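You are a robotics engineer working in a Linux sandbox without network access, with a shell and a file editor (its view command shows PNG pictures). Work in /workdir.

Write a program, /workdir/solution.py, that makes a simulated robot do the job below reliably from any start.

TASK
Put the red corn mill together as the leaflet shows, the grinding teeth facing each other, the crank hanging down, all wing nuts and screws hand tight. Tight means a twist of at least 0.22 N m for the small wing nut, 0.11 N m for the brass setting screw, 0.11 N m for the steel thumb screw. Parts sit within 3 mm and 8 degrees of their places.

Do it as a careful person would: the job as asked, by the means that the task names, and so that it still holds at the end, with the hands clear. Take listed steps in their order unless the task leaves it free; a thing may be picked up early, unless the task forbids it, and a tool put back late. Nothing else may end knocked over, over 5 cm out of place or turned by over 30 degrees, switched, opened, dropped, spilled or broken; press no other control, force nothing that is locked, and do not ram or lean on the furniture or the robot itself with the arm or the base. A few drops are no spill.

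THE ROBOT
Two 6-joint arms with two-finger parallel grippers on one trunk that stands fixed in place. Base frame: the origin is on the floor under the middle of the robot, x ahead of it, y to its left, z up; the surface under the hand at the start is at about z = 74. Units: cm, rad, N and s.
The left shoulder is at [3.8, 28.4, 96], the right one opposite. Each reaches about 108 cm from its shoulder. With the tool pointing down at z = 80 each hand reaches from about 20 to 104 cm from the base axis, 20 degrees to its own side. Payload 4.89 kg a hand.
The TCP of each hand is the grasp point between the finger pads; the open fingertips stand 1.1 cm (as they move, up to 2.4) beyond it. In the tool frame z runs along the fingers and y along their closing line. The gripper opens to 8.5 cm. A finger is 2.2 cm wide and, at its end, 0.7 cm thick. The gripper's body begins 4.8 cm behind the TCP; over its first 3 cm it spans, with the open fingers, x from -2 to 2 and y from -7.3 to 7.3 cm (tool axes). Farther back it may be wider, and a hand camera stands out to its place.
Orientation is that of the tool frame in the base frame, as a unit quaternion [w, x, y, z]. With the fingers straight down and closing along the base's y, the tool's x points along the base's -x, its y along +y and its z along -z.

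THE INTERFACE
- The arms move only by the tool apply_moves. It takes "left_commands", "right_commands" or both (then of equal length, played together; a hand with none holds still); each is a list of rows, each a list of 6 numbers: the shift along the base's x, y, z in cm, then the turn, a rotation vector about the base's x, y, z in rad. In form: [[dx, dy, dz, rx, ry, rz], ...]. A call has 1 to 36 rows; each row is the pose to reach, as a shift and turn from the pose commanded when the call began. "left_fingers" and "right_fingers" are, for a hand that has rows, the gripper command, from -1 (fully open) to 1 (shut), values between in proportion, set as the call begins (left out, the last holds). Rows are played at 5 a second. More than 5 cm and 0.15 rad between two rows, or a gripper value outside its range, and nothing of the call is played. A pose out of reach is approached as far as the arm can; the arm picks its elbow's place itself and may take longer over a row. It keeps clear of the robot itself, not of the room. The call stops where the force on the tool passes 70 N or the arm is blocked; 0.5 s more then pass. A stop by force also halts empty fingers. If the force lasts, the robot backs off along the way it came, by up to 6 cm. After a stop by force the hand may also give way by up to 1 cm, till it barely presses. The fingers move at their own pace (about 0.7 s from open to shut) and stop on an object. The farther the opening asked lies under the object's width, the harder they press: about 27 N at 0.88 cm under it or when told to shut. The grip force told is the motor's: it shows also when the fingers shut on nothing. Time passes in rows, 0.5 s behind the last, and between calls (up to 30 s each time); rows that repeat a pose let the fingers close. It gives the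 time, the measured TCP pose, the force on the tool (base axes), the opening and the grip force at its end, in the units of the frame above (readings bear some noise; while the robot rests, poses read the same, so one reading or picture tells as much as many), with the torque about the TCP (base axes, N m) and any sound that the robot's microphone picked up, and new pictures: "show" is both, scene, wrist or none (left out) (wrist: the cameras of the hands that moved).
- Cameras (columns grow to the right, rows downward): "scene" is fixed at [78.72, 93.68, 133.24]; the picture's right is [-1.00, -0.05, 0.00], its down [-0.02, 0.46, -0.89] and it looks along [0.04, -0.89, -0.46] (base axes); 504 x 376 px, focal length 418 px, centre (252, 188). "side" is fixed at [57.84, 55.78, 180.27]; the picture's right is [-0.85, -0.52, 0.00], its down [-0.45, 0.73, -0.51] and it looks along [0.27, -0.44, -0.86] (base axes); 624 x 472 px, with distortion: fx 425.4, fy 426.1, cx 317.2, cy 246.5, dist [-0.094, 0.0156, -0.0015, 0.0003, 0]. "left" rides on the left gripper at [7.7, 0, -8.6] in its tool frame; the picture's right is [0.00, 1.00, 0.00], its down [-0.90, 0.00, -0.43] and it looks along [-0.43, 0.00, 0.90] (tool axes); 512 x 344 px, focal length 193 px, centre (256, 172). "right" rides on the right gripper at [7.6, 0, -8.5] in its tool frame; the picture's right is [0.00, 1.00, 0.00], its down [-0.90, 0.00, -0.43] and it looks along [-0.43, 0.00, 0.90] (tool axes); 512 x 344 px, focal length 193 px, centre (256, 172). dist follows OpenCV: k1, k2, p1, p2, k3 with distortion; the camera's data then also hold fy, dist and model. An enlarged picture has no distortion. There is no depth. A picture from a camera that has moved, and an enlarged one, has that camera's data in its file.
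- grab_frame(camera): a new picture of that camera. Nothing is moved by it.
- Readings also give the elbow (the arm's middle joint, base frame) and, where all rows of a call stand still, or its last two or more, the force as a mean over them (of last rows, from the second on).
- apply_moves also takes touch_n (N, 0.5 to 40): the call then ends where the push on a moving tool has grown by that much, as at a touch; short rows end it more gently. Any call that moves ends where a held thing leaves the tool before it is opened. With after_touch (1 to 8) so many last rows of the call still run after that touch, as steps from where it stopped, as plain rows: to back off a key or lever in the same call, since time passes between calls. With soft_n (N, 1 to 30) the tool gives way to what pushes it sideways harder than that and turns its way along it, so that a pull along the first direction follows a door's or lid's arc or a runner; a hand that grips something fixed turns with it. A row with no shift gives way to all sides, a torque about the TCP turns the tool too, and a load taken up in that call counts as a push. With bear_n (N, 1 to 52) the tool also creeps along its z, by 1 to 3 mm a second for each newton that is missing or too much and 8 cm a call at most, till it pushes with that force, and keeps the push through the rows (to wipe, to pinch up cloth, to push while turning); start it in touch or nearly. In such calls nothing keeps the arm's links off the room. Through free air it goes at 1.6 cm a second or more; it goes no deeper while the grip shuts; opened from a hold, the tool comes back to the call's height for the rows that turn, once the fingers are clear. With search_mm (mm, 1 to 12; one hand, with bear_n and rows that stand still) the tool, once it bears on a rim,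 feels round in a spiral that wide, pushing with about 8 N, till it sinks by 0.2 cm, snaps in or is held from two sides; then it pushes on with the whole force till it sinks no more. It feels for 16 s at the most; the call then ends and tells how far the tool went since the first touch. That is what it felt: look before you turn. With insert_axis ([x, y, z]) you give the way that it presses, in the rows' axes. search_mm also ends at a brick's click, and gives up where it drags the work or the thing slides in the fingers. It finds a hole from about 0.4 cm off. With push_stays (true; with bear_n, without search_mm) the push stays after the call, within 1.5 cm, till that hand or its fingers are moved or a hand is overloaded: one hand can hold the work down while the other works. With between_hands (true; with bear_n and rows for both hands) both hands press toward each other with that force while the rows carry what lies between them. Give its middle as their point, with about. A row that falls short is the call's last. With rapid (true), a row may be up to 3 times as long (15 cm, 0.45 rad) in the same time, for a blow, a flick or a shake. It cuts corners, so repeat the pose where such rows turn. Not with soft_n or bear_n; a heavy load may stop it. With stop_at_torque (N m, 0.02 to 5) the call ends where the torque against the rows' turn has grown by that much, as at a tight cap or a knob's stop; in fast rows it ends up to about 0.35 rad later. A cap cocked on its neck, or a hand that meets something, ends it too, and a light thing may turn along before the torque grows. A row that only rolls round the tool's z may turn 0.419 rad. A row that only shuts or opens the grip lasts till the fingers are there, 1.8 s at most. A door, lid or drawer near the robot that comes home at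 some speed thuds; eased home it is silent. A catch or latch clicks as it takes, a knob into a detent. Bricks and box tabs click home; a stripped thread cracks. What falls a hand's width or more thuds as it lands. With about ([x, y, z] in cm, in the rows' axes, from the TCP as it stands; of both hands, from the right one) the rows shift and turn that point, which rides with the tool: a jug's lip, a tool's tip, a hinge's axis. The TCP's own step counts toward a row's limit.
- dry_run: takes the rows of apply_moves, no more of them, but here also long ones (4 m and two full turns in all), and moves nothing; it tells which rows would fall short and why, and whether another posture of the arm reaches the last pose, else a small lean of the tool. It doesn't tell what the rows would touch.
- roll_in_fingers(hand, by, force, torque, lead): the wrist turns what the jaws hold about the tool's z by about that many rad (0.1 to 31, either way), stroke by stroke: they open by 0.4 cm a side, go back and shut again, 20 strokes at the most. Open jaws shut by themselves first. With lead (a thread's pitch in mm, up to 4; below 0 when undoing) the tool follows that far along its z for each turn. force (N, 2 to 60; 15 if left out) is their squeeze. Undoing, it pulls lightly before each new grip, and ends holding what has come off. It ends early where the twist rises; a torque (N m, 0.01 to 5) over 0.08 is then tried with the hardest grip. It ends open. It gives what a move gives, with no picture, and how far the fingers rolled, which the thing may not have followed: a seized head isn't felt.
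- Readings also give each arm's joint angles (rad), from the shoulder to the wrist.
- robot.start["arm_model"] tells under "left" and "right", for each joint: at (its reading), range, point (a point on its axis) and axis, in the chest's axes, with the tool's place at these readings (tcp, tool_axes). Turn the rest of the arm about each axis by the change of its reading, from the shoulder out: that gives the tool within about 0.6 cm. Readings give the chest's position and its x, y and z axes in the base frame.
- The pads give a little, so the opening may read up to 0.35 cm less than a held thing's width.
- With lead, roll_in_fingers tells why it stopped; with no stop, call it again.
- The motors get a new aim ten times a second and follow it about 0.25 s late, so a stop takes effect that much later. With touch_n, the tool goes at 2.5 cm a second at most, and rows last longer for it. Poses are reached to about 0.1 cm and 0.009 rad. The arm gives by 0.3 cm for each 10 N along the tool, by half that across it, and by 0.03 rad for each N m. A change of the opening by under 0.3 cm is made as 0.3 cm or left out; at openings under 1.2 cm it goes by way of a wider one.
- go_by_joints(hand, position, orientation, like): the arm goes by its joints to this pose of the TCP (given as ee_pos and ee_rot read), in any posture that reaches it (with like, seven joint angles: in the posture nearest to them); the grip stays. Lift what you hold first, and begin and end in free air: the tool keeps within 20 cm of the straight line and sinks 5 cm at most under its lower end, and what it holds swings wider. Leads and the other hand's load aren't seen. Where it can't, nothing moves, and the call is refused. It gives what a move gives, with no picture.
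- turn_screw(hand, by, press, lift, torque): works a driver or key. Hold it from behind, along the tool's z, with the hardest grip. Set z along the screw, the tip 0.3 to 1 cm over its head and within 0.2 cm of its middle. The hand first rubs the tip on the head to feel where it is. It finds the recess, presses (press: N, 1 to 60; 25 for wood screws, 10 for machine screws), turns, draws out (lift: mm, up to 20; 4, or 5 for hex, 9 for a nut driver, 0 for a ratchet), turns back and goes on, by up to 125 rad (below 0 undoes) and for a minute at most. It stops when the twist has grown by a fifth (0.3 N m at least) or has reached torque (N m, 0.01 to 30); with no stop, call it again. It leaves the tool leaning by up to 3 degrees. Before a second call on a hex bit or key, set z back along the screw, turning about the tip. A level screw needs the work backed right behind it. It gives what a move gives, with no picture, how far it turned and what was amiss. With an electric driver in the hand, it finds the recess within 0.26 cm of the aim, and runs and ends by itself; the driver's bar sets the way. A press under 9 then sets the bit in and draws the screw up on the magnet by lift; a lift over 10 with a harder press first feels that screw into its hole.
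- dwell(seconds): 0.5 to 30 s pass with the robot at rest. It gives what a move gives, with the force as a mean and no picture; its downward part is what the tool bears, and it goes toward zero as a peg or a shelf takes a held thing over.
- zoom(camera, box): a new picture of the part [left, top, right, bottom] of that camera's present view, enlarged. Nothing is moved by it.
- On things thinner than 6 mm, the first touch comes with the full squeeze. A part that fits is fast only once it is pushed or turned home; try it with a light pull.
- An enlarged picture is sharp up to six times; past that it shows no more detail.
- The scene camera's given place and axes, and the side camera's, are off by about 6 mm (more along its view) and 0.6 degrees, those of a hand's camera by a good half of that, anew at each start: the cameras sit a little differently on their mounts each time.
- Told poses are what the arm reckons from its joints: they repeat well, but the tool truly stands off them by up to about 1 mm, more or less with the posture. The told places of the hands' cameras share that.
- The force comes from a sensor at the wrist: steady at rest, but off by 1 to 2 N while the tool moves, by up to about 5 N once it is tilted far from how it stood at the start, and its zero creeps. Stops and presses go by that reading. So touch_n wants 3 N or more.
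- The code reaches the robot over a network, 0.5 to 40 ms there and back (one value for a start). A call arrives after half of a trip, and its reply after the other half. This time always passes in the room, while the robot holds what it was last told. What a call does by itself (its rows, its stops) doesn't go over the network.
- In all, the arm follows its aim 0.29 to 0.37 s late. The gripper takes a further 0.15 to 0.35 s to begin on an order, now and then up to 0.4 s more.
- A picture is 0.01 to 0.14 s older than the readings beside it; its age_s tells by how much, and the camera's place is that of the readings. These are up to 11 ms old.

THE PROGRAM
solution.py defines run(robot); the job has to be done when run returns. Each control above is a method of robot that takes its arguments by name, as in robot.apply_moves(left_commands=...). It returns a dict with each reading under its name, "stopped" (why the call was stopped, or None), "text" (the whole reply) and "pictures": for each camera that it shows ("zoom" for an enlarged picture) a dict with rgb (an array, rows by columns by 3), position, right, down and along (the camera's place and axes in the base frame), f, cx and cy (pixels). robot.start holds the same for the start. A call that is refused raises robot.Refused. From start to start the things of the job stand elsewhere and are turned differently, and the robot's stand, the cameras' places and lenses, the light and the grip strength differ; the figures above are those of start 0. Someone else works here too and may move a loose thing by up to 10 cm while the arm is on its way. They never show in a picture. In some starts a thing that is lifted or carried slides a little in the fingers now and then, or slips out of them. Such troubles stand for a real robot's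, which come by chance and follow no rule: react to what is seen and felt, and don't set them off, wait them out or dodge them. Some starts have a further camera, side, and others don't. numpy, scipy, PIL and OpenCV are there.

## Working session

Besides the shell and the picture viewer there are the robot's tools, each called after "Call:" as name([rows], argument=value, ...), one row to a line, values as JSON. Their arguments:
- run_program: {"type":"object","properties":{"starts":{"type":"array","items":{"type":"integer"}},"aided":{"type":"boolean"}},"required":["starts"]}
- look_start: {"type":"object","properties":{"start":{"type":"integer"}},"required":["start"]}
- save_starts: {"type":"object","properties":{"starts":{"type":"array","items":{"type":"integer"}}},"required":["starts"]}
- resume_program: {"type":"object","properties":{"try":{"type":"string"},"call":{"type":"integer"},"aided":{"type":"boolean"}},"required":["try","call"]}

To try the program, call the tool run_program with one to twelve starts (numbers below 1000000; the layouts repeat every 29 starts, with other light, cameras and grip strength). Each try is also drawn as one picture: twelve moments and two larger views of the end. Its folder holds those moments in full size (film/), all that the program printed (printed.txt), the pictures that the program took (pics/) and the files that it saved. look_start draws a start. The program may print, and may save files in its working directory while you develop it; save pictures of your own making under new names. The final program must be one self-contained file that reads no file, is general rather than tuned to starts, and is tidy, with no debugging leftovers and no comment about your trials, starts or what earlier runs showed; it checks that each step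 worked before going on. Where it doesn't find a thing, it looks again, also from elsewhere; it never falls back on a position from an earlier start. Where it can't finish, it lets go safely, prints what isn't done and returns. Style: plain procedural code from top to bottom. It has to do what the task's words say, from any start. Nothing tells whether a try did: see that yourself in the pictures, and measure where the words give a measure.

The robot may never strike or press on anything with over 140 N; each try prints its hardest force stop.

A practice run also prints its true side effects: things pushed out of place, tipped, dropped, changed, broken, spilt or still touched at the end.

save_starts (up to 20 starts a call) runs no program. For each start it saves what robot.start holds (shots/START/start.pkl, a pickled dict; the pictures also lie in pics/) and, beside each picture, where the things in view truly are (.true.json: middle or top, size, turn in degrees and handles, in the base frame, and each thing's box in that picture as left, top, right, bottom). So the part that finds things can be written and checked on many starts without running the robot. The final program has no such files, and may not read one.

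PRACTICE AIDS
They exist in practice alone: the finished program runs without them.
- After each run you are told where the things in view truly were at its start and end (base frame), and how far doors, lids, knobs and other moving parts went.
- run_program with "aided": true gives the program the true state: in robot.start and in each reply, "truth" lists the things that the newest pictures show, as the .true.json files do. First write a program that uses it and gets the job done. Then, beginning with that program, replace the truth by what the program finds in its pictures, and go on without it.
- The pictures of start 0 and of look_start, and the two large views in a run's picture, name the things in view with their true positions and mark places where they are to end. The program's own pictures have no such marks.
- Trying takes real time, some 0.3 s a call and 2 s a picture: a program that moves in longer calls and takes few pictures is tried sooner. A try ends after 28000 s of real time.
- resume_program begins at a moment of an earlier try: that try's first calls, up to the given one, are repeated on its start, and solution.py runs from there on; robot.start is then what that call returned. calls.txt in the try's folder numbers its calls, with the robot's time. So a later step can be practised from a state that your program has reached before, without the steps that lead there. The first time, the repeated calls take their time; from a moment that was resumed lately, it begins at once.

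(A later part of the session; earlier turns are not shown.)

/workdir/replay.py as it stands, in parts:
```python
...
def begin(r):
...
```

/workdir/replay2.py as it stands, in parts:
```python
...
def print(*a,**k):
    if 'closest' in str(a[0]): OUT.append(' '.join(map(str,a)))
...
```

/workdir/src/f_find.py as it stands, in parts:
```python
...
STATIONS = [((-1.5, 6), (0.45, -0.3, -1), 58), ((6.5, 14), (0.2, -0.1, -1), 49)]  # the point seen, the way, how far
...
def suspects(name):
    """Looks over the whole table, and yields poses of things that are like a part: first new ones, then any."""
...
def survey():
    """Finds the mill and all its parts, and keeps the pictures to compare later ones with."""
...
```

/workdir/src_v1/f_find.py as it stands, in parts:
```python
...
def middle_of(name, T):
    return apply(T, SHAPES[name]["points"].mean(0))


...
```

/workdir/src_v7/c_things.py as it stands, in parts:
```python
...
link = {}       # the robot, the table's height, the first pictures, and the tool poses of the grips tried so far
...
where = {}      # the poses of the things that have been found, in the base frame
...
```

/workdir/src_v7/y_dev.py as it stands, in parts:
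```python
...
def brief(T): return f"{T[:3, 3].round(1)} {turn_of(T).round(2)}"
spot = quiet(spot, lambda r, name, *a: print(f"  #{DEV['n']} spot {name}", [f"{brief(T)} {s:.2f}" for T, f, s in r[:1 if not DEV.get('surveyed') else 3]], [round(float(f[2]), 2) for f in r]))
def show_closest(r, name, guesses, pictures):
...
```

```bash
cd /workdir && cat src/e_see.py src/f_find.py
```

```text
# ---------------------------------------------------------------- looking and measuring

def told_pose(raw):
    return aim(raw["position"], raw["along"], raw["right"])


def camera(hand):
    return tool(hand) @ hands[hand]["mount"] @ hands[hand]["lens"]


@cache
def gripper_shape(opening, boxes=10):
    return shape(*[solid for box in gripper_boxes(opening)[:boxes] for solid in mirrored(block(*box), 1)])


def plain_view(hand, points):
    """Where points show in a hand's plain picture, and that picture's size."""
    plain = link["robot"].start["pictures"][hand]
    size = vec(*plain["rgb"].shape[1::-1])
    lens = {"f": plain["f"], "centre": vec(plain["cx"], plain["cy"])}
    return np.clip(pixels(lens, apply(inv(camera(hand)), points)), 0, size), size


def enlarged(hand, corner, size):
    return call("zoom", camera=hand, box=np.r_[corner, corner + size].tolist())["pictures"]["zoom"]


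def as_picture(hand, raw):
    grippers = [(gripper_shape(round(width(h) + 0.1, 1), 7 if h == hand else 10), inv(camera(hand)) @ tool(h))
                for h in hands]
    return {**prepared(raw), "hand": hand, "told": told_pose(raw), "grippers": grippers}


def snapshot(hand, points):
    """An enlarged picture of what a hand's camera sees round some points."""
    at, size = plain_view(hand, points)
    half = size * np.clip((np.ptp(at, axis=0) / size).max() / 2 + 0.025, 1 / 12, 0.5)
    middle = np.clip((at.min(0) + at.max(0)) / 2, half, size - half)
    return as_picture(hand, enlarged(hand, middle - half, 2 * half))


def panorama(hand):
    """A large picture of what a hand's camera sees above the gripper's body, joined from four-fold enlargements."""
    tile = vec(*link["robot"].start["pictures"][hand]["rgb"].shape[1::-1]) / 4
    tiles = [[enlarged(hand, tile * (column, row), tile) for column in range(4)] for row in range(3)]
    return as_picture(hand, {**tiles[0][0], "rgb": np.vstack([np.hstack([t["rgb"] for t in row]) for row in tiles])})


def eye(picture):
    return picture["told"] @ hands[picture["hand"]]["lens"]


def blockers(picture, name):
    """The fingers and the other things that could hide a part of a thing, with their poses in the camera's frame."""
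    view = inv(eye(picture))
    return picture["grippers"] + [(SHAPES[thing], view @ T) for thing, T in where.items()
                                  if thing not in (name, "backdrop")]


def nudge(x):
    return pose(x[:3], x[3:6])


def gradients(image):
    """How strongly the colour changes at each pixel, from 0 to 64, and in which direction."""
    xx, xy, yy = np.zeros((3, *image.shape[:2]), np.float32)
    for channel in cv2.split(image):
        gx, gy = (cv2.Sobel(channel, cv2.CV_32F, *order, scale=SHADE / 4) for order in ((1, 0), (0, 1)))
        xx += gx * gx
        xy += gx * gy
        yy += gy * gy
    return 64 - 64 * 30 / (xx + yy + 30), np.arctan2(2 * xy, xx - yy) / 2


def edge_odds(image, scale):
    """For eight directions, how much likelier than round about an edge lies at each pixel, in 64ths."""
    strength, direction = gradients(cv2.resize(image, None, fx=scale, fy=scale, interpolation=cv2.INTER_AREA))
    cross = cv2.getStructuringElement(cv2.MORPH_CROSS, (3, 3))
    maps = (cv2.dilate(strength * np.cos(direction - np.float32(k * np.pi / 8)) ** 12, cross) for k in range(8))
    return np.pad([np.rint(m - 0.7 * cv2.blur(m, (21, 21))).astype(np.int8) for m in maps], ((0, 0), (1, 1), (1, 1)))


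def edge_maps(picture, slack):
    """The odds of edges within slack pixels, less those that belong to known things, and the maps' scale."""
    scale = 2 ** -max(0, np.round(2 * np.log2(slack / 2)) / 2)
    if scale not in picture["maps"]:
        picture["maps"][scale] = edge_odds(picture["image"], scale)
        if "known" in picture:
            picture["maps"][scale] -= np.maximum(edge_odds(picture["known"], scale), 0)
    return picture["maps"][scale], scale


def slopes_of(points, frame):
    """How points move with each of three shifts along and three turns about a frame's axes (6 x points x 3)."""
    axes = frame[:3, :3].T[:, None]
    return np.r_[np.broadcast_to(axes, (3, *points.shape)), np.cross(axes, points - frame[:3, 3])]


def match(picture, name, T, frame, changes, step, hiders=()):
    """How well a thing's outline lies on a picture's edges, to within about step, for many changes of its pose."""
    view = inv(eye(picture))
    per_cm = picture["f"] / max(apply(view @ T, SHAPES[name]["points"])[:, 2].mean(), 3)
    points, directions = outline(picture, SHAPES[name], view @ T, hiders, max(2, 0.5 * step * per_cm), margin=-500)
    if len(points) < 8:
        return np.zeros(len(changes))
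    some = np.linspace(0, len(points) - 1, min(len(points), 80)).astype(int)
    normal = edge_frames(picture, view @ T, points[some], directions[some])[1]
    bins = np.round(np.arctan2(normal[:, 1], normal[:, 0]) * 8 / np.pi).astype(np.int32) % 8
    maps, scale = edge_maps(picture, 0.7 * step * per_cm)
    seen = apply(view @ T, points[some])
    slopes = slopes_of(seen, view @ frame).transpose(2, 0, 1)
    x, y, z = np.float32(changes) @ np.float32(slopes) + np.float32(seen.T[:, None])
    z = np.float32(picture["f"] * scale) / np.maximum(z, 1)
    middle = np.float32((picture["centre"] + 0.5) * scale + 1)
    column = np.clip(x * z + middle[0], 0, maps.shape[2] - 1).astype(np.int32)
    row = np.clip(y * z + middle[1], 0, maps.shape[1] - 1).astype(np.int32)
    return maps.ravel()[(bins * maps.shape[1] + row) * maps.shape[2] + column].sum(1) / 64 / (len(some) + 8)


def home_in(name, placed, frame, pictures, spread):
    """Tries many changes of a pose in ever narrower boxes; gives the best one and how well it matches."""
    chance, x, box = np.random.default_rng(1), np.zeros(6), 2.5 * spread
    sway = np.linalg.norm(slopes_of(apply(placed(x), SHAPES[name]["points"]), frame), axis=2).mean(1)
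    hiders = [blockers(picture, name) for picture in pictures]
    while True:
        step = max((box * sway).max() / 3.5, 0.09)
        changes = np.r_[np.zeros((1, 6)), chance.triangular(-1, 0, 1, (4000, 6)) * box * 1.3]
        scores = np.mean([match(picture, name, placed(x), moved(frame, frame[:3, :3] @ x[:3]), changes, step, hidden_by)
                          for picture, hidden_by in zip(pictures, hiders)], 0)
        best = (scores - 0.003 * (((x + changes) / spread) ** 2).sum(1)).argmax()
        x = x + changes[best]
        if step < 0.1:
            return x, scores[best]
        box = np.minimum(box, 0.6 * (box * sway).max() / sway)


def measure(name, guess, pictures, spread, frame=None):
    """Finds the pose near a guess at which a thing's outline lies best on the pictures' edges.

    spread tells how far off the guess may be along and about the frame's axes. Also gives the share of the outline
    that is found in each picture, and how well it matches over all."""
    frame, spread = guess if frame is None else frame, vec(*spread)

    def placed(x):
        return frame @ nudge(x) @ inv(frame) @ guess

    x, score = home_in(name, placed, frame, pictures, spread)
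    sags = np.repeat([0.0013 * distance(eye(picture), guess) for picture in pictures], 2) * (len(pictures) > 1) + 1e-5
    x, stiffness = np.r_[x, 0 * sags], np.r_[spread, sags] ** -2
    for search in (0.12, 0.08, 0.05, 0.03, 0.01, 0.01):
        matrix, pull, found = np.diag(stiffness), -x * stiffness, []
        for k, picture in enumerate(pictures):
            view = shift(*x[6 + 2 * k:8 + 2 * k]) @ inv(eye(picture))
            seen = view @ placed(x)
            points, directions = outline(picture, SHAPES[name], seen, blockers(picture, name))
            if len(points) < 12:
                found.append(0.4)
                continue
            at, normal = edge_frames(picture, seen, points, directions)
            points = apply(seen, points)
            reach_px = max(2, search * picture["f"] / points[:, 2].mean())
            offset, strength = edge_offsets(picture, at, normal, reach_px)
            moves = np.zeros((len(x), *points.shape))
            moves[:6] = slopes_of(points, view @ moved(frame, frame[:3, :3] @ x[:3]))
            moves[6 + 2 * k:8 + 2 * k] = np.eye(2, 3)[:, None]
            slopes = ((pixels(picture, points + 1e-4 * moves) - at) * normal).sum(2) / 1e-4
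            weight = strength ** 2 / (strength ** 2 + 16) / (1 + (2.5 * offset / reach_px) ** 2) ** 2 / 4
            matrix += (slopes * weight) @ slopes.T
            pull += slopes @ (weight * offset)
            found.append((np.sum((np.abs(offset) < 1.3) & (strength > 2)) + 2) / (len(points) + 5))
        x = x + np.linalg.solve(matrix, pull)
    return placed(x), found, score


def view_poses(hand, point, direction, away, sides):
    """Tool poses from which the camera sees a point along a direction, above the fingers."""
    lens = hands[hand]["mount"] @ hands[hand]["lens"]
    place = vec(*point) - unit(direction) * away
    return [aim(place, direction, np.cross(direction, side)) @ spin(X, -0.2) @ inv(lens) for side in sides]


def go_to_any(hand, targets, later=()):
    """Travels to the first of some tool poses that is within reach and clear of everything."""
    around = surroundings(hand, later=later)
    for target in targets:
        q = reach(hand, target)
        if q is not None and clearance(hand, q, width(hand), around, load_points(hand)) > 1.5:
            way = free_way(hand, target)
            if way:
                return follow(hand, way)
    raise NoWay(f"the {hand} hand finds no place to look from")


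def unhidden(name, place):
    """The share of a thing that no other thing hides from a place."""
    others = [apply(T, SHAPES[thing]["triangles"]) for thing, T in where.items() if thing not in (name, "backdrop")]
    view = inv(aim(place, where[name][:3, 3] - place, X + Y))
    points = points_of(name)
    return 1 - hidden(apply(view, points[::len(points) // 40 + 1]), apply(view, np.concatenate(others)), 0.3).mean()


def look_at(hand, name, across=0 * Z, along=0 * Z, margin=0.0):
    """A picture of a thing from where it shows well, if possible across one line of sight and along another."""
    middle, options = middle_of(name, where[name]), []
    for turn in turns(Z, 12):
        for slope in (0.45, 0.8, 1.8):
            direction = apply(turn, unit((1, 0, -slope)))
            score = (2 * unhidden(name, middle - direction * 20) + 0.2 * direction[0] - 0.3 * (slope < 0.5)
                     - (direction @ across) ** 2 + (direction @ along) ** 2)
            options += [(score - 0.04 * away, direction, away + radius_of(name)) for away in (15, 22, 30)]
    options.sort(key=lambda option: -option[0])
    go_to_any(hand, (T for _, direction, away in options for T in view_poses(hand, middle, direction, away, [-Z, Z])))
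    return snapshot(hand, np.concatenate([points_of(name) + margin * corner for corner in grid([-1] * 3, [1] * 3, 2)]))


# ---------------------------------------------------------------- finding things

IN_REACH = vec(60, -45), vec(110, 45)  # the corners of the rectangle in which the hands could work on a mill
STATIONS = [((-1.5, 6), (0.45, -0.3, -1), 58), ((6.5, 14), (0.2, -0.1, -1), 49)]  # the point seen, the way, how far


def table_corners():
    """The corners of the part of the table that is searched."""
    return where["mill"][:2, 3] + vec((-25.5, -58), (24.5, 48)) if "mill" in where else IN_REACH


@cache
def rests(name):
    """The poses in which a part can lie still on a flat top, and the one in which it is laid out."""
    middle = middle_of(name, shift())
    faces = ConvexHull(SHAPES[name]["triangles"].reshape(-1, 3) - middle).equations
    steady = ((-faces[:, :3] * faces[:, 3:]) @ faces[:, :3].T + faces[:, 3]).max(1) < 0.01
    alike = turns(PARTS[name]["axis"], 72) if name in NEARLY_ROUND else PARTS[name]["turns"]
    poses = [LAID_OUT[name]]
    for face in sorted(faces[steady], key=lambda face: -face[3]):
        T = inv(aim(middle - face[:3] * face[3], -face[:3], X + 0.6 * Y + 0.3 * Z))
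        if not any(abs(T[2, 3] - U[2, 3]) < 0.4 and (T @ turn)[2, :3] @ U[2, :3] > 0.97
                   for U in poses for turn in alike):
            poses.append(T)
    return poses


def turned_round(name, poses):
    """Resting poses in steps round the vertical."""
    return [turn @ T for T in poses
            for turn in turns(Z, 1 if name in NEARLY_ROUND and abs(T[2, :3] @ PARTS[name]["axis"]) > 0.99 else 36)]


@cache
def tumbled(name):
    """Poses in which a part is turned every which way and just touches a flat top."""
    poses = [pose(turn=turn) for turn in Rotation.random(500, random_state=0).as_rotvec()]
    return [moved(T, -apply(T, SHAPES[name]["points"])[:, 2].min() * Z) for T in poses]


def coarseness(name):
    return np.clip(radius_of(name) / 11, 0.25, 0.9)


def candidates(name, poses, pictures, low, high, heights=(0, 1)):
    """The likeliest poses of a thing that rests in one of some ways over a rectangle of the table, best first."""
    step, count = coarseness(name), np.ceil((high - low) / 26.1)
    cell = (high - low) / count
    changes = np.concatenate([np.pad(grid(-cell / 2, cell / 2, step), ((0, 0), (0, 4))) + (0, 0, z, 0, 0, 0)
                              for z in heights]).astype(np.float32)
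    options = []
    for middle in low + (grid((0, 0), count - 1, 1) + 0.5) * cell:
        for rest in poses:
            T = moved(rest, (*middle - middle_of(name, rest)[:2], link["table"]))
            scores = np.mean([match(picture, name, T, shift(), changes, step) for picture in pictures], 0)
            for _ in range(3):
                best = scores.argmax()
                options.append((scores[best], moved(T, changes[best, :3])))
                scores[np.abs(changes[:, 0] - changes[best, 0]) + np.abs(changes[:, 1] - changes[best, 1]) < 2.5] = -1
    return [T for _, T in sorted(options, key=lambda option: -option[0])]


def near(name, poses, pictures, place, fineness):
    """The likeliest poses of a part that rests in one of some ways round a place, on the table or on other things."""
    reach_out, height = 2.5 + radius_of(name) / 5, place[2] - link["table"]
    lowest = max(height - radius_of(name) - 1, 0) * (height > 8)
    heights = np.arange(lowest, max(height, 2) + 0.5, max(fineness, coarseness(name)))
    return candidates(name, poses, pictures, place[:2] - reach_out, place[:2] + reach_out, heights)


def best_fits(name, guesses, pictures, tilt=0.02, count=8):
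    """Measures the first few guesses that differ and are not where other things are. The best fit comes first."""
    step, tried, fits = coarseness(name), [], []
    others = [points_of(thing) for thing in where if thing in (*SEATS, "mill") and thing != name]
    taken = cKDTree(np.concatenate([np.zeros((1, 3)), *others]))
    for T in guesses:
        free = np.mean(taken.query(apply(T, SHAPES[name]["points"]), distance_upper_bound=1)[0] < 0.35) < 0.2
        if (free or on_its_way(name, T)) and all(distance(T, U) > 1.5 * step or angle(T, U) > 0.3 for U in tried):
            tried.append(T)
            spread = (step / 2, step / 2, step / 2 + tilt, tilt, tilt, max(tilt, 0.06))
            fits.append(measure(name, T, pictures, spread, pose(middle_of(name, T))))
            if len(fits) == count:
                break
    return sorted(fits, key=lambda fit: -fit[2])


def spot(name, poses, pictures):
    return best_fits(name, candidates(name, turned_round(name, poses), pictures, *table_corners()), pictures)


def overview(station):
    """Pictures of the table from both hands, which stand at stations either side of the mill with open fingers."""
    point, direction, away = station
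    middle = where["mill"][:2, 3] if "mill" in where else np.mean(IN_REACH, 0)
    for hand, side in SIDE.items():
        point_here = np.r_[middle + vec(*point) * (1, side), link["table"]]
        go_to_any(hand, (T for farther in (0, -5, 5) for T in view_poses(
            hand, point_here, vec(*direction) * (1, side, 1), away + farther, [-X, side * Y, -side * Y])))
        set_fingers(hand, 8.5)
    return [panorama(hand) for hand in hands]


def note_known(picture, earlier):
    """Notes what is known in a picture: the parts, the hands, and all that an earlier one from its place shows."""
    view, image = inv(eye(picture)), np.zeros_like(picture["image"])
    if earlier:
        corners = [(x, y, link["table"] + 1) for x in (70, 95) for y in (-20, 20)]
        at = [np.float32(pixels(p, apply(inv(eye(p)), corners))) for p in (earlier, picture)]
        image = cv2.warpPerspective(earlier["image"], cv2.getPerspectiveTransform(*at), image.shape[1::-1])
    covered = np.zeros(image.shape[:2], np.uint8)
    for form, seen in picture["grippers"] + [(SHAPES[name], view @ where[name]) for name in SEATS if name in where]:
        for triangle in pixels(picture, apply(seen, form["triangles"])):
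            cv2.fillConvexPoly(covered, np.int32(triangle), 1)
    covered = cv2.dilate(covered, np.ones((15, 15))) > 0
    image[covered] = picture["image"][covered]
    picture["known"] = image


def fresh_places(name, pictures, count):
    """The places on the table and on the mill at which the pictures agree in showing unknown edges, best first."""
    on_table = np.pad(grid(*table_corners(), 0.7), ((0, 0), (0, 1)), constant_values=link["table"] + 1.5)
    mill = np.concatenate([points_of(thing)[::4] for thing in where if thing in (*SEATS, "mill")])
    places = np.r_[on_table, mill[mill[:, 2] > link["table"] + 15] + Z]
    scores = np.zeros(len(places))
    for picture in pictures:
        maps, scale = edge_maps(picture, 4)
        blur = min(radius_of(name), 5) * picture["f"] * scale / 90
        fresh = cv2.GaussianBlur(np.maximum(maps.max(0) / 64 - 0.25, 0), (0, 0), blur)
        at = np.float32(pixels(picture, apply(inv(eye(picture)), places)) * scale + 1)
        scores += np.sqrt(cv2.remap(fresh, at[None], None, cv2.INTER_LINEAR)[0])
    for _ in range(count):
        place = places[scores.argmax()]
        scores[np.linalg.norm(places - place, axis=1) < 2.5 + radius_of(name) / 2] = -1
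        yield place


def suspects(name):
    """Looks over the whole table, and yields poses of things that are like a part: first new ones, then any."""
    pictures = [picture for station in STATIONS for picture in overview(station)]
    for picture, earlier in zip(pictures, link.get("first pictures", [None] * len(pictures))):
        note_known(picture, earlier)
    fits = []
    for place in fresh_places(name, pictures, 16):
        guesses = near(name, turned_round(name, rests(name)), pictures, place, 1)
        fits += best_fits(name, guesses, pictures, 0.04, 2)[:1]
    yield from [T for T, _, _ in sorted(fits, key=lambda fit: -fit[2])[:6]]
    for picture in pictures:
        del picture["known"]
        picture["maps"].clear()
    yield from [T for T, _, _ in spot(name, [LAID_OUT[name]], pictures[:2])[:5]]


def with_teeth_in_front(picture, T):
    """The ring's pose, turned over if need be: on the face with the teeth the brightness flickers."""
    front = (eye(picture) - T)[:3, 3] @ T[:3, 1] > 0
    circle = np.array([apply(turn, (3.4, 0.69 * front, 0)) for turn in turns(Y, 400)])
    at = pixels(picture, apply(inv(eye(picture)) @ T, circle))
    light = cv2.remap(picture["image"][..., 0], np.float32(at[None]), None, cv2.INTER_LINEAR)[0] * SHADE
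    flicker = np.percentile(np.abs(light[4:] - light[:-4]) / (light[4:] + light[:-4] + 6), 40)
    return T if (flicker > 0.032) == front else T @ shift(y=0.69) @ spin(Z, np.pi)


def evidence(picture, name, T):
    """How much more of a thing's outline is found in a picture than missed."""
    seen = inv(eye(picture)) @ T
    points, directions = outline(picture, SHAPES[name], seen, blockers(picture, name), gap=1.5)
    if not len(points):
        return 0
    offset, strength = edge_offsets(picture, *edge_frames(picture, seen, points, directions), 3)
    return np.sum(strength / (strength + 3) * np.exp(-(offset / 1.5) ** 2) - 0.35)


def best_turn(name, T, pictures, expected):
    """A part's pose, turned about its axis or over till the details fit best; in doubt, as expected."""
    singles = [measure(name, T, [picture], [0.05] * 3 + [0.01] * 3)[0] for picture in pictures]

    def merit(turn):
        likely = 15 * np.exp(50 * ((T @ turn)[:3, 2] @ expected[:3, 2] - 1))
        return likely + sum(evidence(picture, name, U @ turn) for picture, U in zip(pictures, singles))

    if name == "thimble":
        return T @ max([shift(), shift(z=1.62) @ spin(X, np.pi)], key=merit)
    return T if name in ROUND else T @ max(turns(PARTS[name]["axis"], 72), key=merit)


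def closest_fit(name, guesses, pictures):
    """How clearly a part shows in close pictures near one of some guesses, and its pose."""
    fits = best_fits(name, guesses, pictures, 0.08, 16)
    fits = best_fits(name, [best_turn(name, fit[0], pictures, guesses[0]) for fit in fits[:3]], pictures, 0.03)
    if not fits:
        return 0, None
    T = best_turn(name, max(fits, key=lambda fit: np.mean(fit[1]) + fit[2])[0], pictures, guesses[0])
    T, found, score = measure(name, T, pictures, [0.05] * 3 + [0.012] * 3)
    return np.mean(found) + score, with_teeth_in_front(pictures[0], T) if name == "ring" else T


def inspect(name, T):
    """Looks closely at where a part may be. Gives how clearly it shows there, and how it lies."""
    where[name] = T
    at_mill = near_its_seat(name)
    hand = PARTS[name]["hand"] if at_mill else "left" if T[1, 3] > 0 else "right"
    face = 1.5 * T[:3, :3] @ PARTS[name]["axis"] * (name in ("ring", "disc", "thimble"))
    margin = 1 + radius_of(name) / 6
    wings = turns(Z, 8)[:4] if name in THREADS else [shift()]
    guesses = [T] + [moved(nearest_seat(name) @ turn, way_out(name) * way) for turn in wings
                     for way in np.arange(0, PARTS[name]["standoff"], 0.5) if at_mill]
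    try:
        park(other(hand))
        pictures = [look_at(hand, name, 0 * Z, face, margin)]
        pictures.append(look_at(hand, name, 1.3 * eye(pictures[0])[:3, 2], face, margin))
    except NoWay:
        return 0, None
    finally:
        del where[name]
    best = closest_fit(name, sorted(guesses, key=lambda U: distance(U, T)), pictures)
    for poses in (turned_round(name, rests(name)), tumbled(name)):
        if best[0] < 1.2:
            guesses = [T, *near(name, poses, pictures, middle_of(name, T), 1 / 3)]
            best = max(best, closest_fit(name, guesses, pictures), key=lambda fit: fit[0])
    return best


def find(name, likely):
    """Inspects some likely poses of a part and then other places, till it shows clearly; else the best fit counts."""
    where.pop(name, None)
    best = 0.8, None
    for T in chain(likely, suspects(name)):
        best = max(best, inspect(name, T), key=lambda fit: fit[0])
        if best[0] > np.interp(radius_of(name), (2, 6), (1.2, 1.05)):
            break
    if best[1] is None:
        raise Setback(f"the {name} is not to be seen")
    where[name] = best[1]
    x, y, z = apply(inv(where["mill"]), points_of(name)).T
    where["backdrop"] = where["mill"] @ shift(x=np.max((x - 8 - (z + 16.5) * 0.55) * (y > -8), initial=0))


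def place_mill(T):
    where.update(mill=T, board=T, backdrop=T)
    link["table"] = T[2, 3] - 16.5


def calibrate(pictures):
    """Works out the mill's pose, and how the cameras truly sit on the hands, from how the mill shows in pictures."""
    mill, points = where["mill"], SHAPES["mill"]["points"]
    points = points[points[:, 2] > -4][::40]
    for picture in pictures:
        if "mill" not in picture:
            T, found, _ = measure("mill", mill, [picture], [0.5] * 3 + [0.015] * 3, mill @ shift(y=-4))
            picture["mill"] = pixels(picture, apply(inv(eye(picture)) @ T, points)) if found[0] > 0.55 else None
    pictures = [picture for picture in pictures if picture["mill"] is not None]
    spread = np.r_[2, 2, 2, 0.01, 0.01, 0.1, ([0.35] * 3 + [0.006] * 3) * 2, [0.04] * 3 * len(pictures)]

    def misfit(x):
        lenses = {"left": nudge(x[6:12]), "right": nudge(x[12:18])}
        errors = [pixels(p, apply(inv(moved(p["told"], sag) @ lenses[p["hand"]]) @ mill @ nudge(x), points)) - p["mill"]
                  for p, sag in zip(pictures, x[18:].reshape(-1, 3))]
        return np.r_[np.ravel(errors), x / spread]

    x = least_squares(misfit, 0 * spread, x_scale=spread).x
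    hands["left"]["lens"], hands["right"]["lens"] = nudge(x[6:12]), nudge(x[12:18])
    place_mill(mill @ nudge(x))
    return [picture["hand"] for picture in pictures]


def find_mill(pictures):
    """Finds the mill in pictures of the table, and checks the cameras against it."""
    for picture in pictures:
        fits = spot("mill", [shift(z=16.5)], [picture])
        if fits and fits[0][2] > 0.25:
            break
    else:
        raise Setback("the mill is not to be seen")
    place_mill(fits[0][0])
    calibrate(pictures)
    views, body = list(pictures), points_of("mill")
    sights = [((0.8, -0.5, -0.8), -Y), ((0.1, -0.35, -1), -X), ((0.25, -1, -0.55), Y), ((0.5, -0.7, -0.55), Z)]
    for hand, side in SIDE.items():
        for direction, up in np.array(sights) * (1, side, 1):
            outward = unit((where["mill"] - shoulder(hand))[:3, 3])
            go_to_any(hand, (T for lean in (0, 0.4, 0.8, 1.6) for away in (24, 28, 33) for T in view_poses(
                hand, apply(where["mill"], (0, -4, 1)), direction + lean * outward, away, [up, Z, -X])))
            views.append(snapshot(hand, body[body[:, 2] > where["mill"][2, 3] - 4]))
        park(hand)
    if min(map(calibrate(views).count, hands)) < 3:
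        raise Setback("the mill does not show clearly")


def note_holder(name):
    """A part that stands as it does in its holder tells where that holder is."""
    level = np.abs((where[name] - moved(LAID_OUT[name], (link["table"] + 1) * Z))[2]).max() < 0.4
    if level and name + " holder" in SHAPES:
        where[name + " holder"] = where[name]


def survey():
    """Finds the mill and all its parts, and keeps the pictures to compare later ones with."""
    where.clear()
    find_mill(overview(STATIONS[0]))
    high, near_by = (overview(station) for station in STATIONS)
    likely = {}
    for name, rest in LAID_OUT.items():
        fits = spot(name, [rest], high)
        if name == "ring":  # seen edge on, it is like any straight edge
            fits = best_fits(name, [T for T, _, _ in fits], high + near_by)
        likely[name] = [T for T, _, _ in fits[:5]]
        if fits and fits[0][2] > 0.25:
            where[name] = fits[0][0]
            note_holder(name)
    link["first pictures"] = high + near_by
    for picture in link["first pictures"]:
        picture["maps"].clear()
    for name in LAID_OUT:
        if name not in where or name == "ring":
            find(name, likely[name])
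            note_holder(name)
```

```bash
cd /workdir && cat replay2.py && cat dry.py | head -60 && cat src/x_run.py
```

```text
# the survey's first part and the ring's inspection from saved pictures; prints each part's margin
import sys; A=sys.argv[1:]; sys.argv=['x']
exec(open('/workdir/replay.py').read())
cv2.setNumThreads(1)
note=lambda *a,**k:None
prepared=_prepared
os.makedirs('/tmp/o'+A[1],exist_ok=True); os.chdir('/tmp/o'+A[1])
begin((int(A[0]),int(A[1])))
_bf=best_fits
def best_fits(name,guesses,pictures,*a):
    r=_bf(name,guesses,pictures,*a)
    if not a and r:
        m=[middle_of(name,f[0]) for f in r]; o=[f[2] for f,x in zip(r,m) if np.linalg.norm(x-m[0])>2.5]
        OUT.append(f"{name}{'*' if len(pictures)>2 else ''} {m[0][:2].round(0).astype(int).tolist()} {r[0][2]:.2f}/{max(o,default=0):.2f}")
    return r
OUT=[]
_print=print
def print(*a,**k):
    if 'closest' in str(a[0]): OUT.append(' '.join(map(str,a)))
def _suspects(name): raise StopIteration
try: survey()
except (StopIteration,RuntimeError): OUT.append('out of pictures')
_print(A[1],'rss',resource.getrusage(0).ru_maxrss//1024,'cpu',round(time.process_time()),'; '.join(OUT))
# kinematics-only run of the whole job for any stand: python3 dry.py dx dy yaw [run start] [names...]
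exec(open('/workdir/ol.py').read())
import copy
class Fake:
    class Refused(Exception): pass
    def __init__(self, start):
        self.start = start; self.goal = {}; self.w = {'left': 8.5, 'right': 8.5}; self.t = 0; self.jump = 0; self.q = {}
    def reply(self, stopped=None):
        r = {'stopped': stopped, 'text': '', 'time_s': self.t}
        for h, T in self.goal.items():
            x, y, z, w = Rotation.from_matrix(T[:3, :3]).as_quat()
            r.update({h + '_ee_pos': T[:3, 3].tolist(), h + '_ee_rot': [w, x, y, z], h + '_joint angles': np.insert(self.q[h], 2, 0).tolist(),
                      h + '_gripper_width': self.w[h], h + '_finger_force': 0, h + '_torque': [0, 0, 0], h + '_force': [0, 0, 0]})
        return r
    def dwell(self, seconds): return self.reply()
    def apply_moves(self, **kw):
        for h in self.goal:
            if h + '_commands' not in kw: continue
            if h + '_fingers' in kw: self.w[h] = max((1 - kw[h + '_fingers']) * 4.25, DRY.get('thick', 0) if kw[h + '_fingers'] == 1 else 0)
            S = self.goal[h]; last = S
            for row in kw[h + '_commands']:
                T = pose(turn=row[3:]) @ S; T[:3, 3] = S[:3, 3] + row[:3]; self.t += 0.2
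                if distance(T, last) > 5.001 or angle(T, last) > (0.42 if abs(T[:3, 2] @ last[:3, 2]) > 0.99999 else 0.1501): print('   !! refused row', distance(T, last), angle(T, last))
                last = T; q = reach(h, T)
                if q is None:
                    old = JOINT_RANGE[2, 0]; JOINT_RANGE[2, 0] = 0.04; q = reach(h, T); JOINT_RANGE[2, 0] = old
                    if q is None: print('   !! short', h, T[:3, 3].round(1), traceback.extract_stack()[-6].name, traceback.extract_stack()[-7].name); return self.reply('a row fell short')
                j = np.abs(q - self.q[h]).max()
                if j > 0.5: print(f'   !! joint jump {j:.2f}', h, traceback.extract_stack()[-6].name, traceback.extract_stack()[-7].name)
                self.q[h] = q; self.goal[h] = T
        return self.reply()
DRY = {}
def snapshot(hand, points):
    grippers = [(gripper_shape(round(width(h) + 0.1, 1), 7 if h == hand else 10), inv(camera(hand)) @ tool(h)) for h in hands]
    return {"hand": hand, "told": tool(hand) @ hands[hand]["mount"], "grippers": grippers, "f": 193 * 3, "centre": vec(256, 172) * 3, "size": vec(512, 344) * 3}
def panorama(hand): return snapshot(hand, None)
def shown(p, name):
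    seen = inv(eye(p)) @ where[name]
    a = len(outline(p, SHAPES[name], seen, blockers(p, name))[0]); b = len(outline(p, SHAPES[name], seen, (), margin=-5000)[0])
    return f"{a}/{b}"
def measure(name, guess, pictures, *a): return guess, [0.9] * len(pictures), 0.5
def see_grip(hand, pictures, doubt):
    name = hands[hand]["load"]
    if doubt < 0.2: print('   views', [(p['hand'][0], shown(p, name), eye(p)[:3, 2].round(1).tolist()) for p in pictures], 'q', joints(hand).round(2))
    return True
def close_on(hand, name, grip, tries):
    DRY['thick'] = grip[1]; _close_on(hand, name, grip, tries)
    print(f"   close {hand} tries {tries} z {tool(hand)[:3, 2].round(2)} x {tool(hand)[:3, 0].round(2)}")
_let_go = let_go
def let_go(hand, opening, way=5):
    name = hands[hand]["load"]
    if near_its_seat(name):
        b = off_seat(name)[0]
        print(f"   let go {hand} z {tool(hand)[:3, 2].round(2)} q {joints(hand).round(2)} gap {clearance(hand, joints(hand), opening, surroundings(hand, [name])):.2f} off {np.round(off_seat(name), 2)}")
        where[name] = moved(nearest_seat(name), way_out(name) * (0.65 if name in THREADS else max(b, 0)))
    _let_go(hand, opening, way)
def twist(name): return DRY.get('twist', 0) * (width(PARTS[name]['hand']) < 1)
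_roll = roll
def roll(hand, grip, by, *a, **k):
    r = _roll(hand, grip, by, *a, **k)
# ---------------------------------------------------------------- the job

def is_set_on(name):
    """Whether a part rests on the mill at least as far in as it is taken in its first grip."""
    before, beside, askew = off_seat(name)
    far = 0.95 if name in THREADS else {"auger": 8.5, "yoke": 1.25}.get(name, 0.27)
    return -0.3 < before < far and beside < 0.27 + 0.06 * before and askew < (0.8 if name == "auger" else 0.15)


def find_again(name):
    """Looks for a part that is not as it should be: first where it was last, unless that was in mid-air."""
    resting = name in where and (near_its_seat(name) or points_of(name)[:, 2].min() < link["table"] + 6)
    find(name, [where[name]] if resting else [])


def assemble(name, again):
    """Takes a part from wherever it is to its seat, and checks that it is there."""
    if not again:
        choose_hand(name)
    elif not holder():
        find_again(name)
    if holder() or not is_set_on(name):
        bring_into_grip(name)
        set_on(name)
    if name in THREADS:
        tighten(name)
    elif name == "auger":
        push_auger_home()
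    elif name == "yoke":
        push_yoke_home()
    look_again(name)
    before, beside, askew = off_seat(name)
    if (abs(before) if name in THREADS else np.hypot(before, beside)) > 0.27 or askew > 0.13:
        raise Setback(f"the {name} is not home")
    if name == "second wing nut":  # it draws the yoke straight, which eases the first one
        tighten("first wing nut", snug=True)
    where["backdrop"] = where["mill"]


def recover():
    """After a setback: gets empty hands clear, and takes a load off the mill."""
    call("dwell", seconds=1.5)
    for hand, state in hands.items():
        state["goal"] = tool(hand)
        if width(hand) < 0.12:
            state["load"] = None
        if not state["load"] and clearance(hand, joints(hand), width(hand), surroundings(hand)) < 1:
            if readings[hand + "_finger_force"] > 5 and width(hand) > 0.12:
                set_fingers(hand, opening_for(width(hand)))
            glide(hand, [back(tool(hand), 7)], speed=1, touch_n=15)
    hand = holder()
    if hand:
        hands[hand]["tries"] -= 1
        name = hands[hand]["load"]
        if on_its_way(name, where[name]):
            withdraw(hand)


def persist(step, tries):
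    """Does a step till it works, recovering after each setback. Tells whether it has worked."""
    for attempt in range(tries):
        try:
            if attempt:
                recover()
            step(attempt > 0)
            return True
        except Setback as trouble:
            print(f"setback: {trouble}")
    return False


def clear_away(_):
    if holder():
        put_down(holder())
    for hand in hands:
        park(hand)


def connect(robot):
    link.update(robot=robot, table=74.0, tried=[])
    readings.update(robot.start)
    for hand in SIDE:
        mount = inv(tool(hand)) @ told_pose(robot.start["pictures"][hand])
        hands[hand] = {"goal": tool(hand), "mount": mount, "lens": shift(), "load": None}


def run(robot):
    connect(robot)
    left_to_do = list(SEATS)
    if persist(lambda _: survey(), 2):
        while left_to_do and persist(lambda again: assemble(left_to_do[0], again), 10):
            left_to_do.pop(0)
    if left_to_do:
        persist(lambda _: recover(), 1)
    persist(clear_away, 3)
    print("not put on: " + ", ".join(left_to_do) if left_to_do else "the mill is put together")
```

```bash
cd /workdir && grep -n "image\"\]\|SHADE" solution.py; (time OMP_NUM_THREADS=1 timeout 200 python3 dry.py 0 0 0) 2>&1 | tail -15
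```

```text
104:SHADE = 1 / 128  # pictures are kept as whole numbers of this part of a Lab unit
220:    colour = cv2.remap(picture["image"], taps, None, cv2.INTER_LINEAR, borderMode=cv2.BORDER_REPLICATE)
221:    colour = colour.reshape(len(at), len(steps), 5, 3).mean(2) * SHADE
234:    lab *= np.float32([1, 1.2, 1.2]) / SHADE
885:        gx, gy = (cv2.Sobel(channel, cv2.CV_32F, *order, scale=SHADE / 4) for order in ((1, 0), (0, 1)))
904:        picture["maps"][scale] = edge_odds(picture["image"], scale)
1137:    view, image = inv(eye(picture)), np.zeros_like(picture["image"])
1141:        image = cv2.warpPerspective(earlier["image"], cv2.getPerspectiveTransform(*at), image.shape[1::-1])
1147:    image[covered] = picture["image"][covered]
1190:    light = cv2.remap(picture["image"][..., 0], np.float32(at[None]), None, cv2.INTER_LINEAR)[0] * SHADE
   cpu 2
== hopper
   close right tries 2 z [ 0.   -0.01 -1.  ] x [ 0.86  0.51 -0.  ]
   views [('l', '569/684', [0.6, -0.3, -0.8]), ('r', '1067/1266', [0.2, -0.4, -0.9])] q [0.25 0.85 0.51 1.36 1.57 1.3 ]
   let go right z [-0. -0. -1.] q [0.25 0.83 0.62 1.44 1.57 1.3 ] gap 0.78 off [-0.3  0.   0. ]
   cpu 2
== cover
   close right tries 2 z [ 0.57  0.01 -0.82] x [-0.82 -0.01 -0.57]
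   views [('l', '282/411', [0.3, -0.5, -0.8]), ('r', '637/684', [0.9, -0.0, -0.5])] q [0.33 0.64 1.08 2.3  1.76 0.27]
   let go right z [ 0.57 -0.   -0.82] q [0.33 0.65 1.12 2.34 1.76 0.27] gap 0.54 off [-0.3  0.   0. ]
   cpu 4

real	1m33.005s
user	1m32.454s
sys	0m0.536s
```

```bash
cd /workdir && cat > /tmp/ts.py <<'E'
import sys; A=sys.argv[1:]; sys.argv=['x']
exec(open('/workdir/replay.py').read())
cv2.setNumThreads(1)
note=lambda *a,**k:None
prepared=_prepared
os.makedirs('/tmp/o'+A[1],exist_ok=True); os.chdir('/tmp/o'+A[1])
begin((int(A[0]),int(A[1])))
src=open('/workdir/src/f_find.py').read()
class Done(Exception): pass
def find(name, likely): raise Done
try: survey()
except Done: pass
print('surveyed',time.process_time())
P=link["first pictures"]
def overview(station):
    k=STATIONS.index(station)
    return [{**p,'maps':{}} for p in P[2*k:2*k+2]]
exec(src[src.index('def suspects'):src.index('def with_teeth_in_front')])
name=A[2]; true=where.pop(name)
if A[3]=='0': del link["first pictures"]
for T in suspects(name): print(round(float(np.linalg.norm(middle_of(name,T)-middle_of(name,true))),1),end=' ')
print('rss',resource.getrusage(0).ru_maxrss//1024,'cpu',round(time.process_time()))
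E
(OMP_NUM_THREADS=1 timeout 280 python3 /tmp/ts.py 49 25 collar 0 2>&1 | tail -4) & (OMP_NUM_THREADS=1 timeout 280 python3 /tmp/ts.py 49 24 thimble 1 2>&1 | tail -4); wait
```

```text
  #104 spot second wing nut ['[91.4 33.4 74.9] [ 0.  -0.   1.7] 0.40'] [0.4, 0.39, 0.38, 0.37, 0.26, 0.25, 0.21, 0.16]
surveyed 88.858711256
61.2 59.2 58.9 58.9 58.8 55.2   #104 spot thimble ['[74.1 -1.6 74.9] [ 0. -0. -0.] 0.49'] [0.49, 0.25, 0.23, 0.23, 0.21, 0.16, 0.13, 0.12]
0.0 43.0 23.3 58.3 35.2 rss 422 cpu 110
  #104 spot second wing nut ['[87.5 26.2 75. ] [-0.   -0.   -1.56] 0.38'] [0.38, 0.38, 0.37, 0.32, 0.22, 0.19, 0.15, 0.14]
surveyed 88.41803385
38.6 23.2 24.2 45.6 39.9 47.3   #104 spot collar ['[71.8 -9.8 75. ] [ 0. -0.  0.] 0.43'] [0.43, 0.18, 0.18, 0.15, 0.12, 0.11, 0.1, 0.0]
0.0 43.6 40.7 41.6 35.3 rss 433 cpu 115
```

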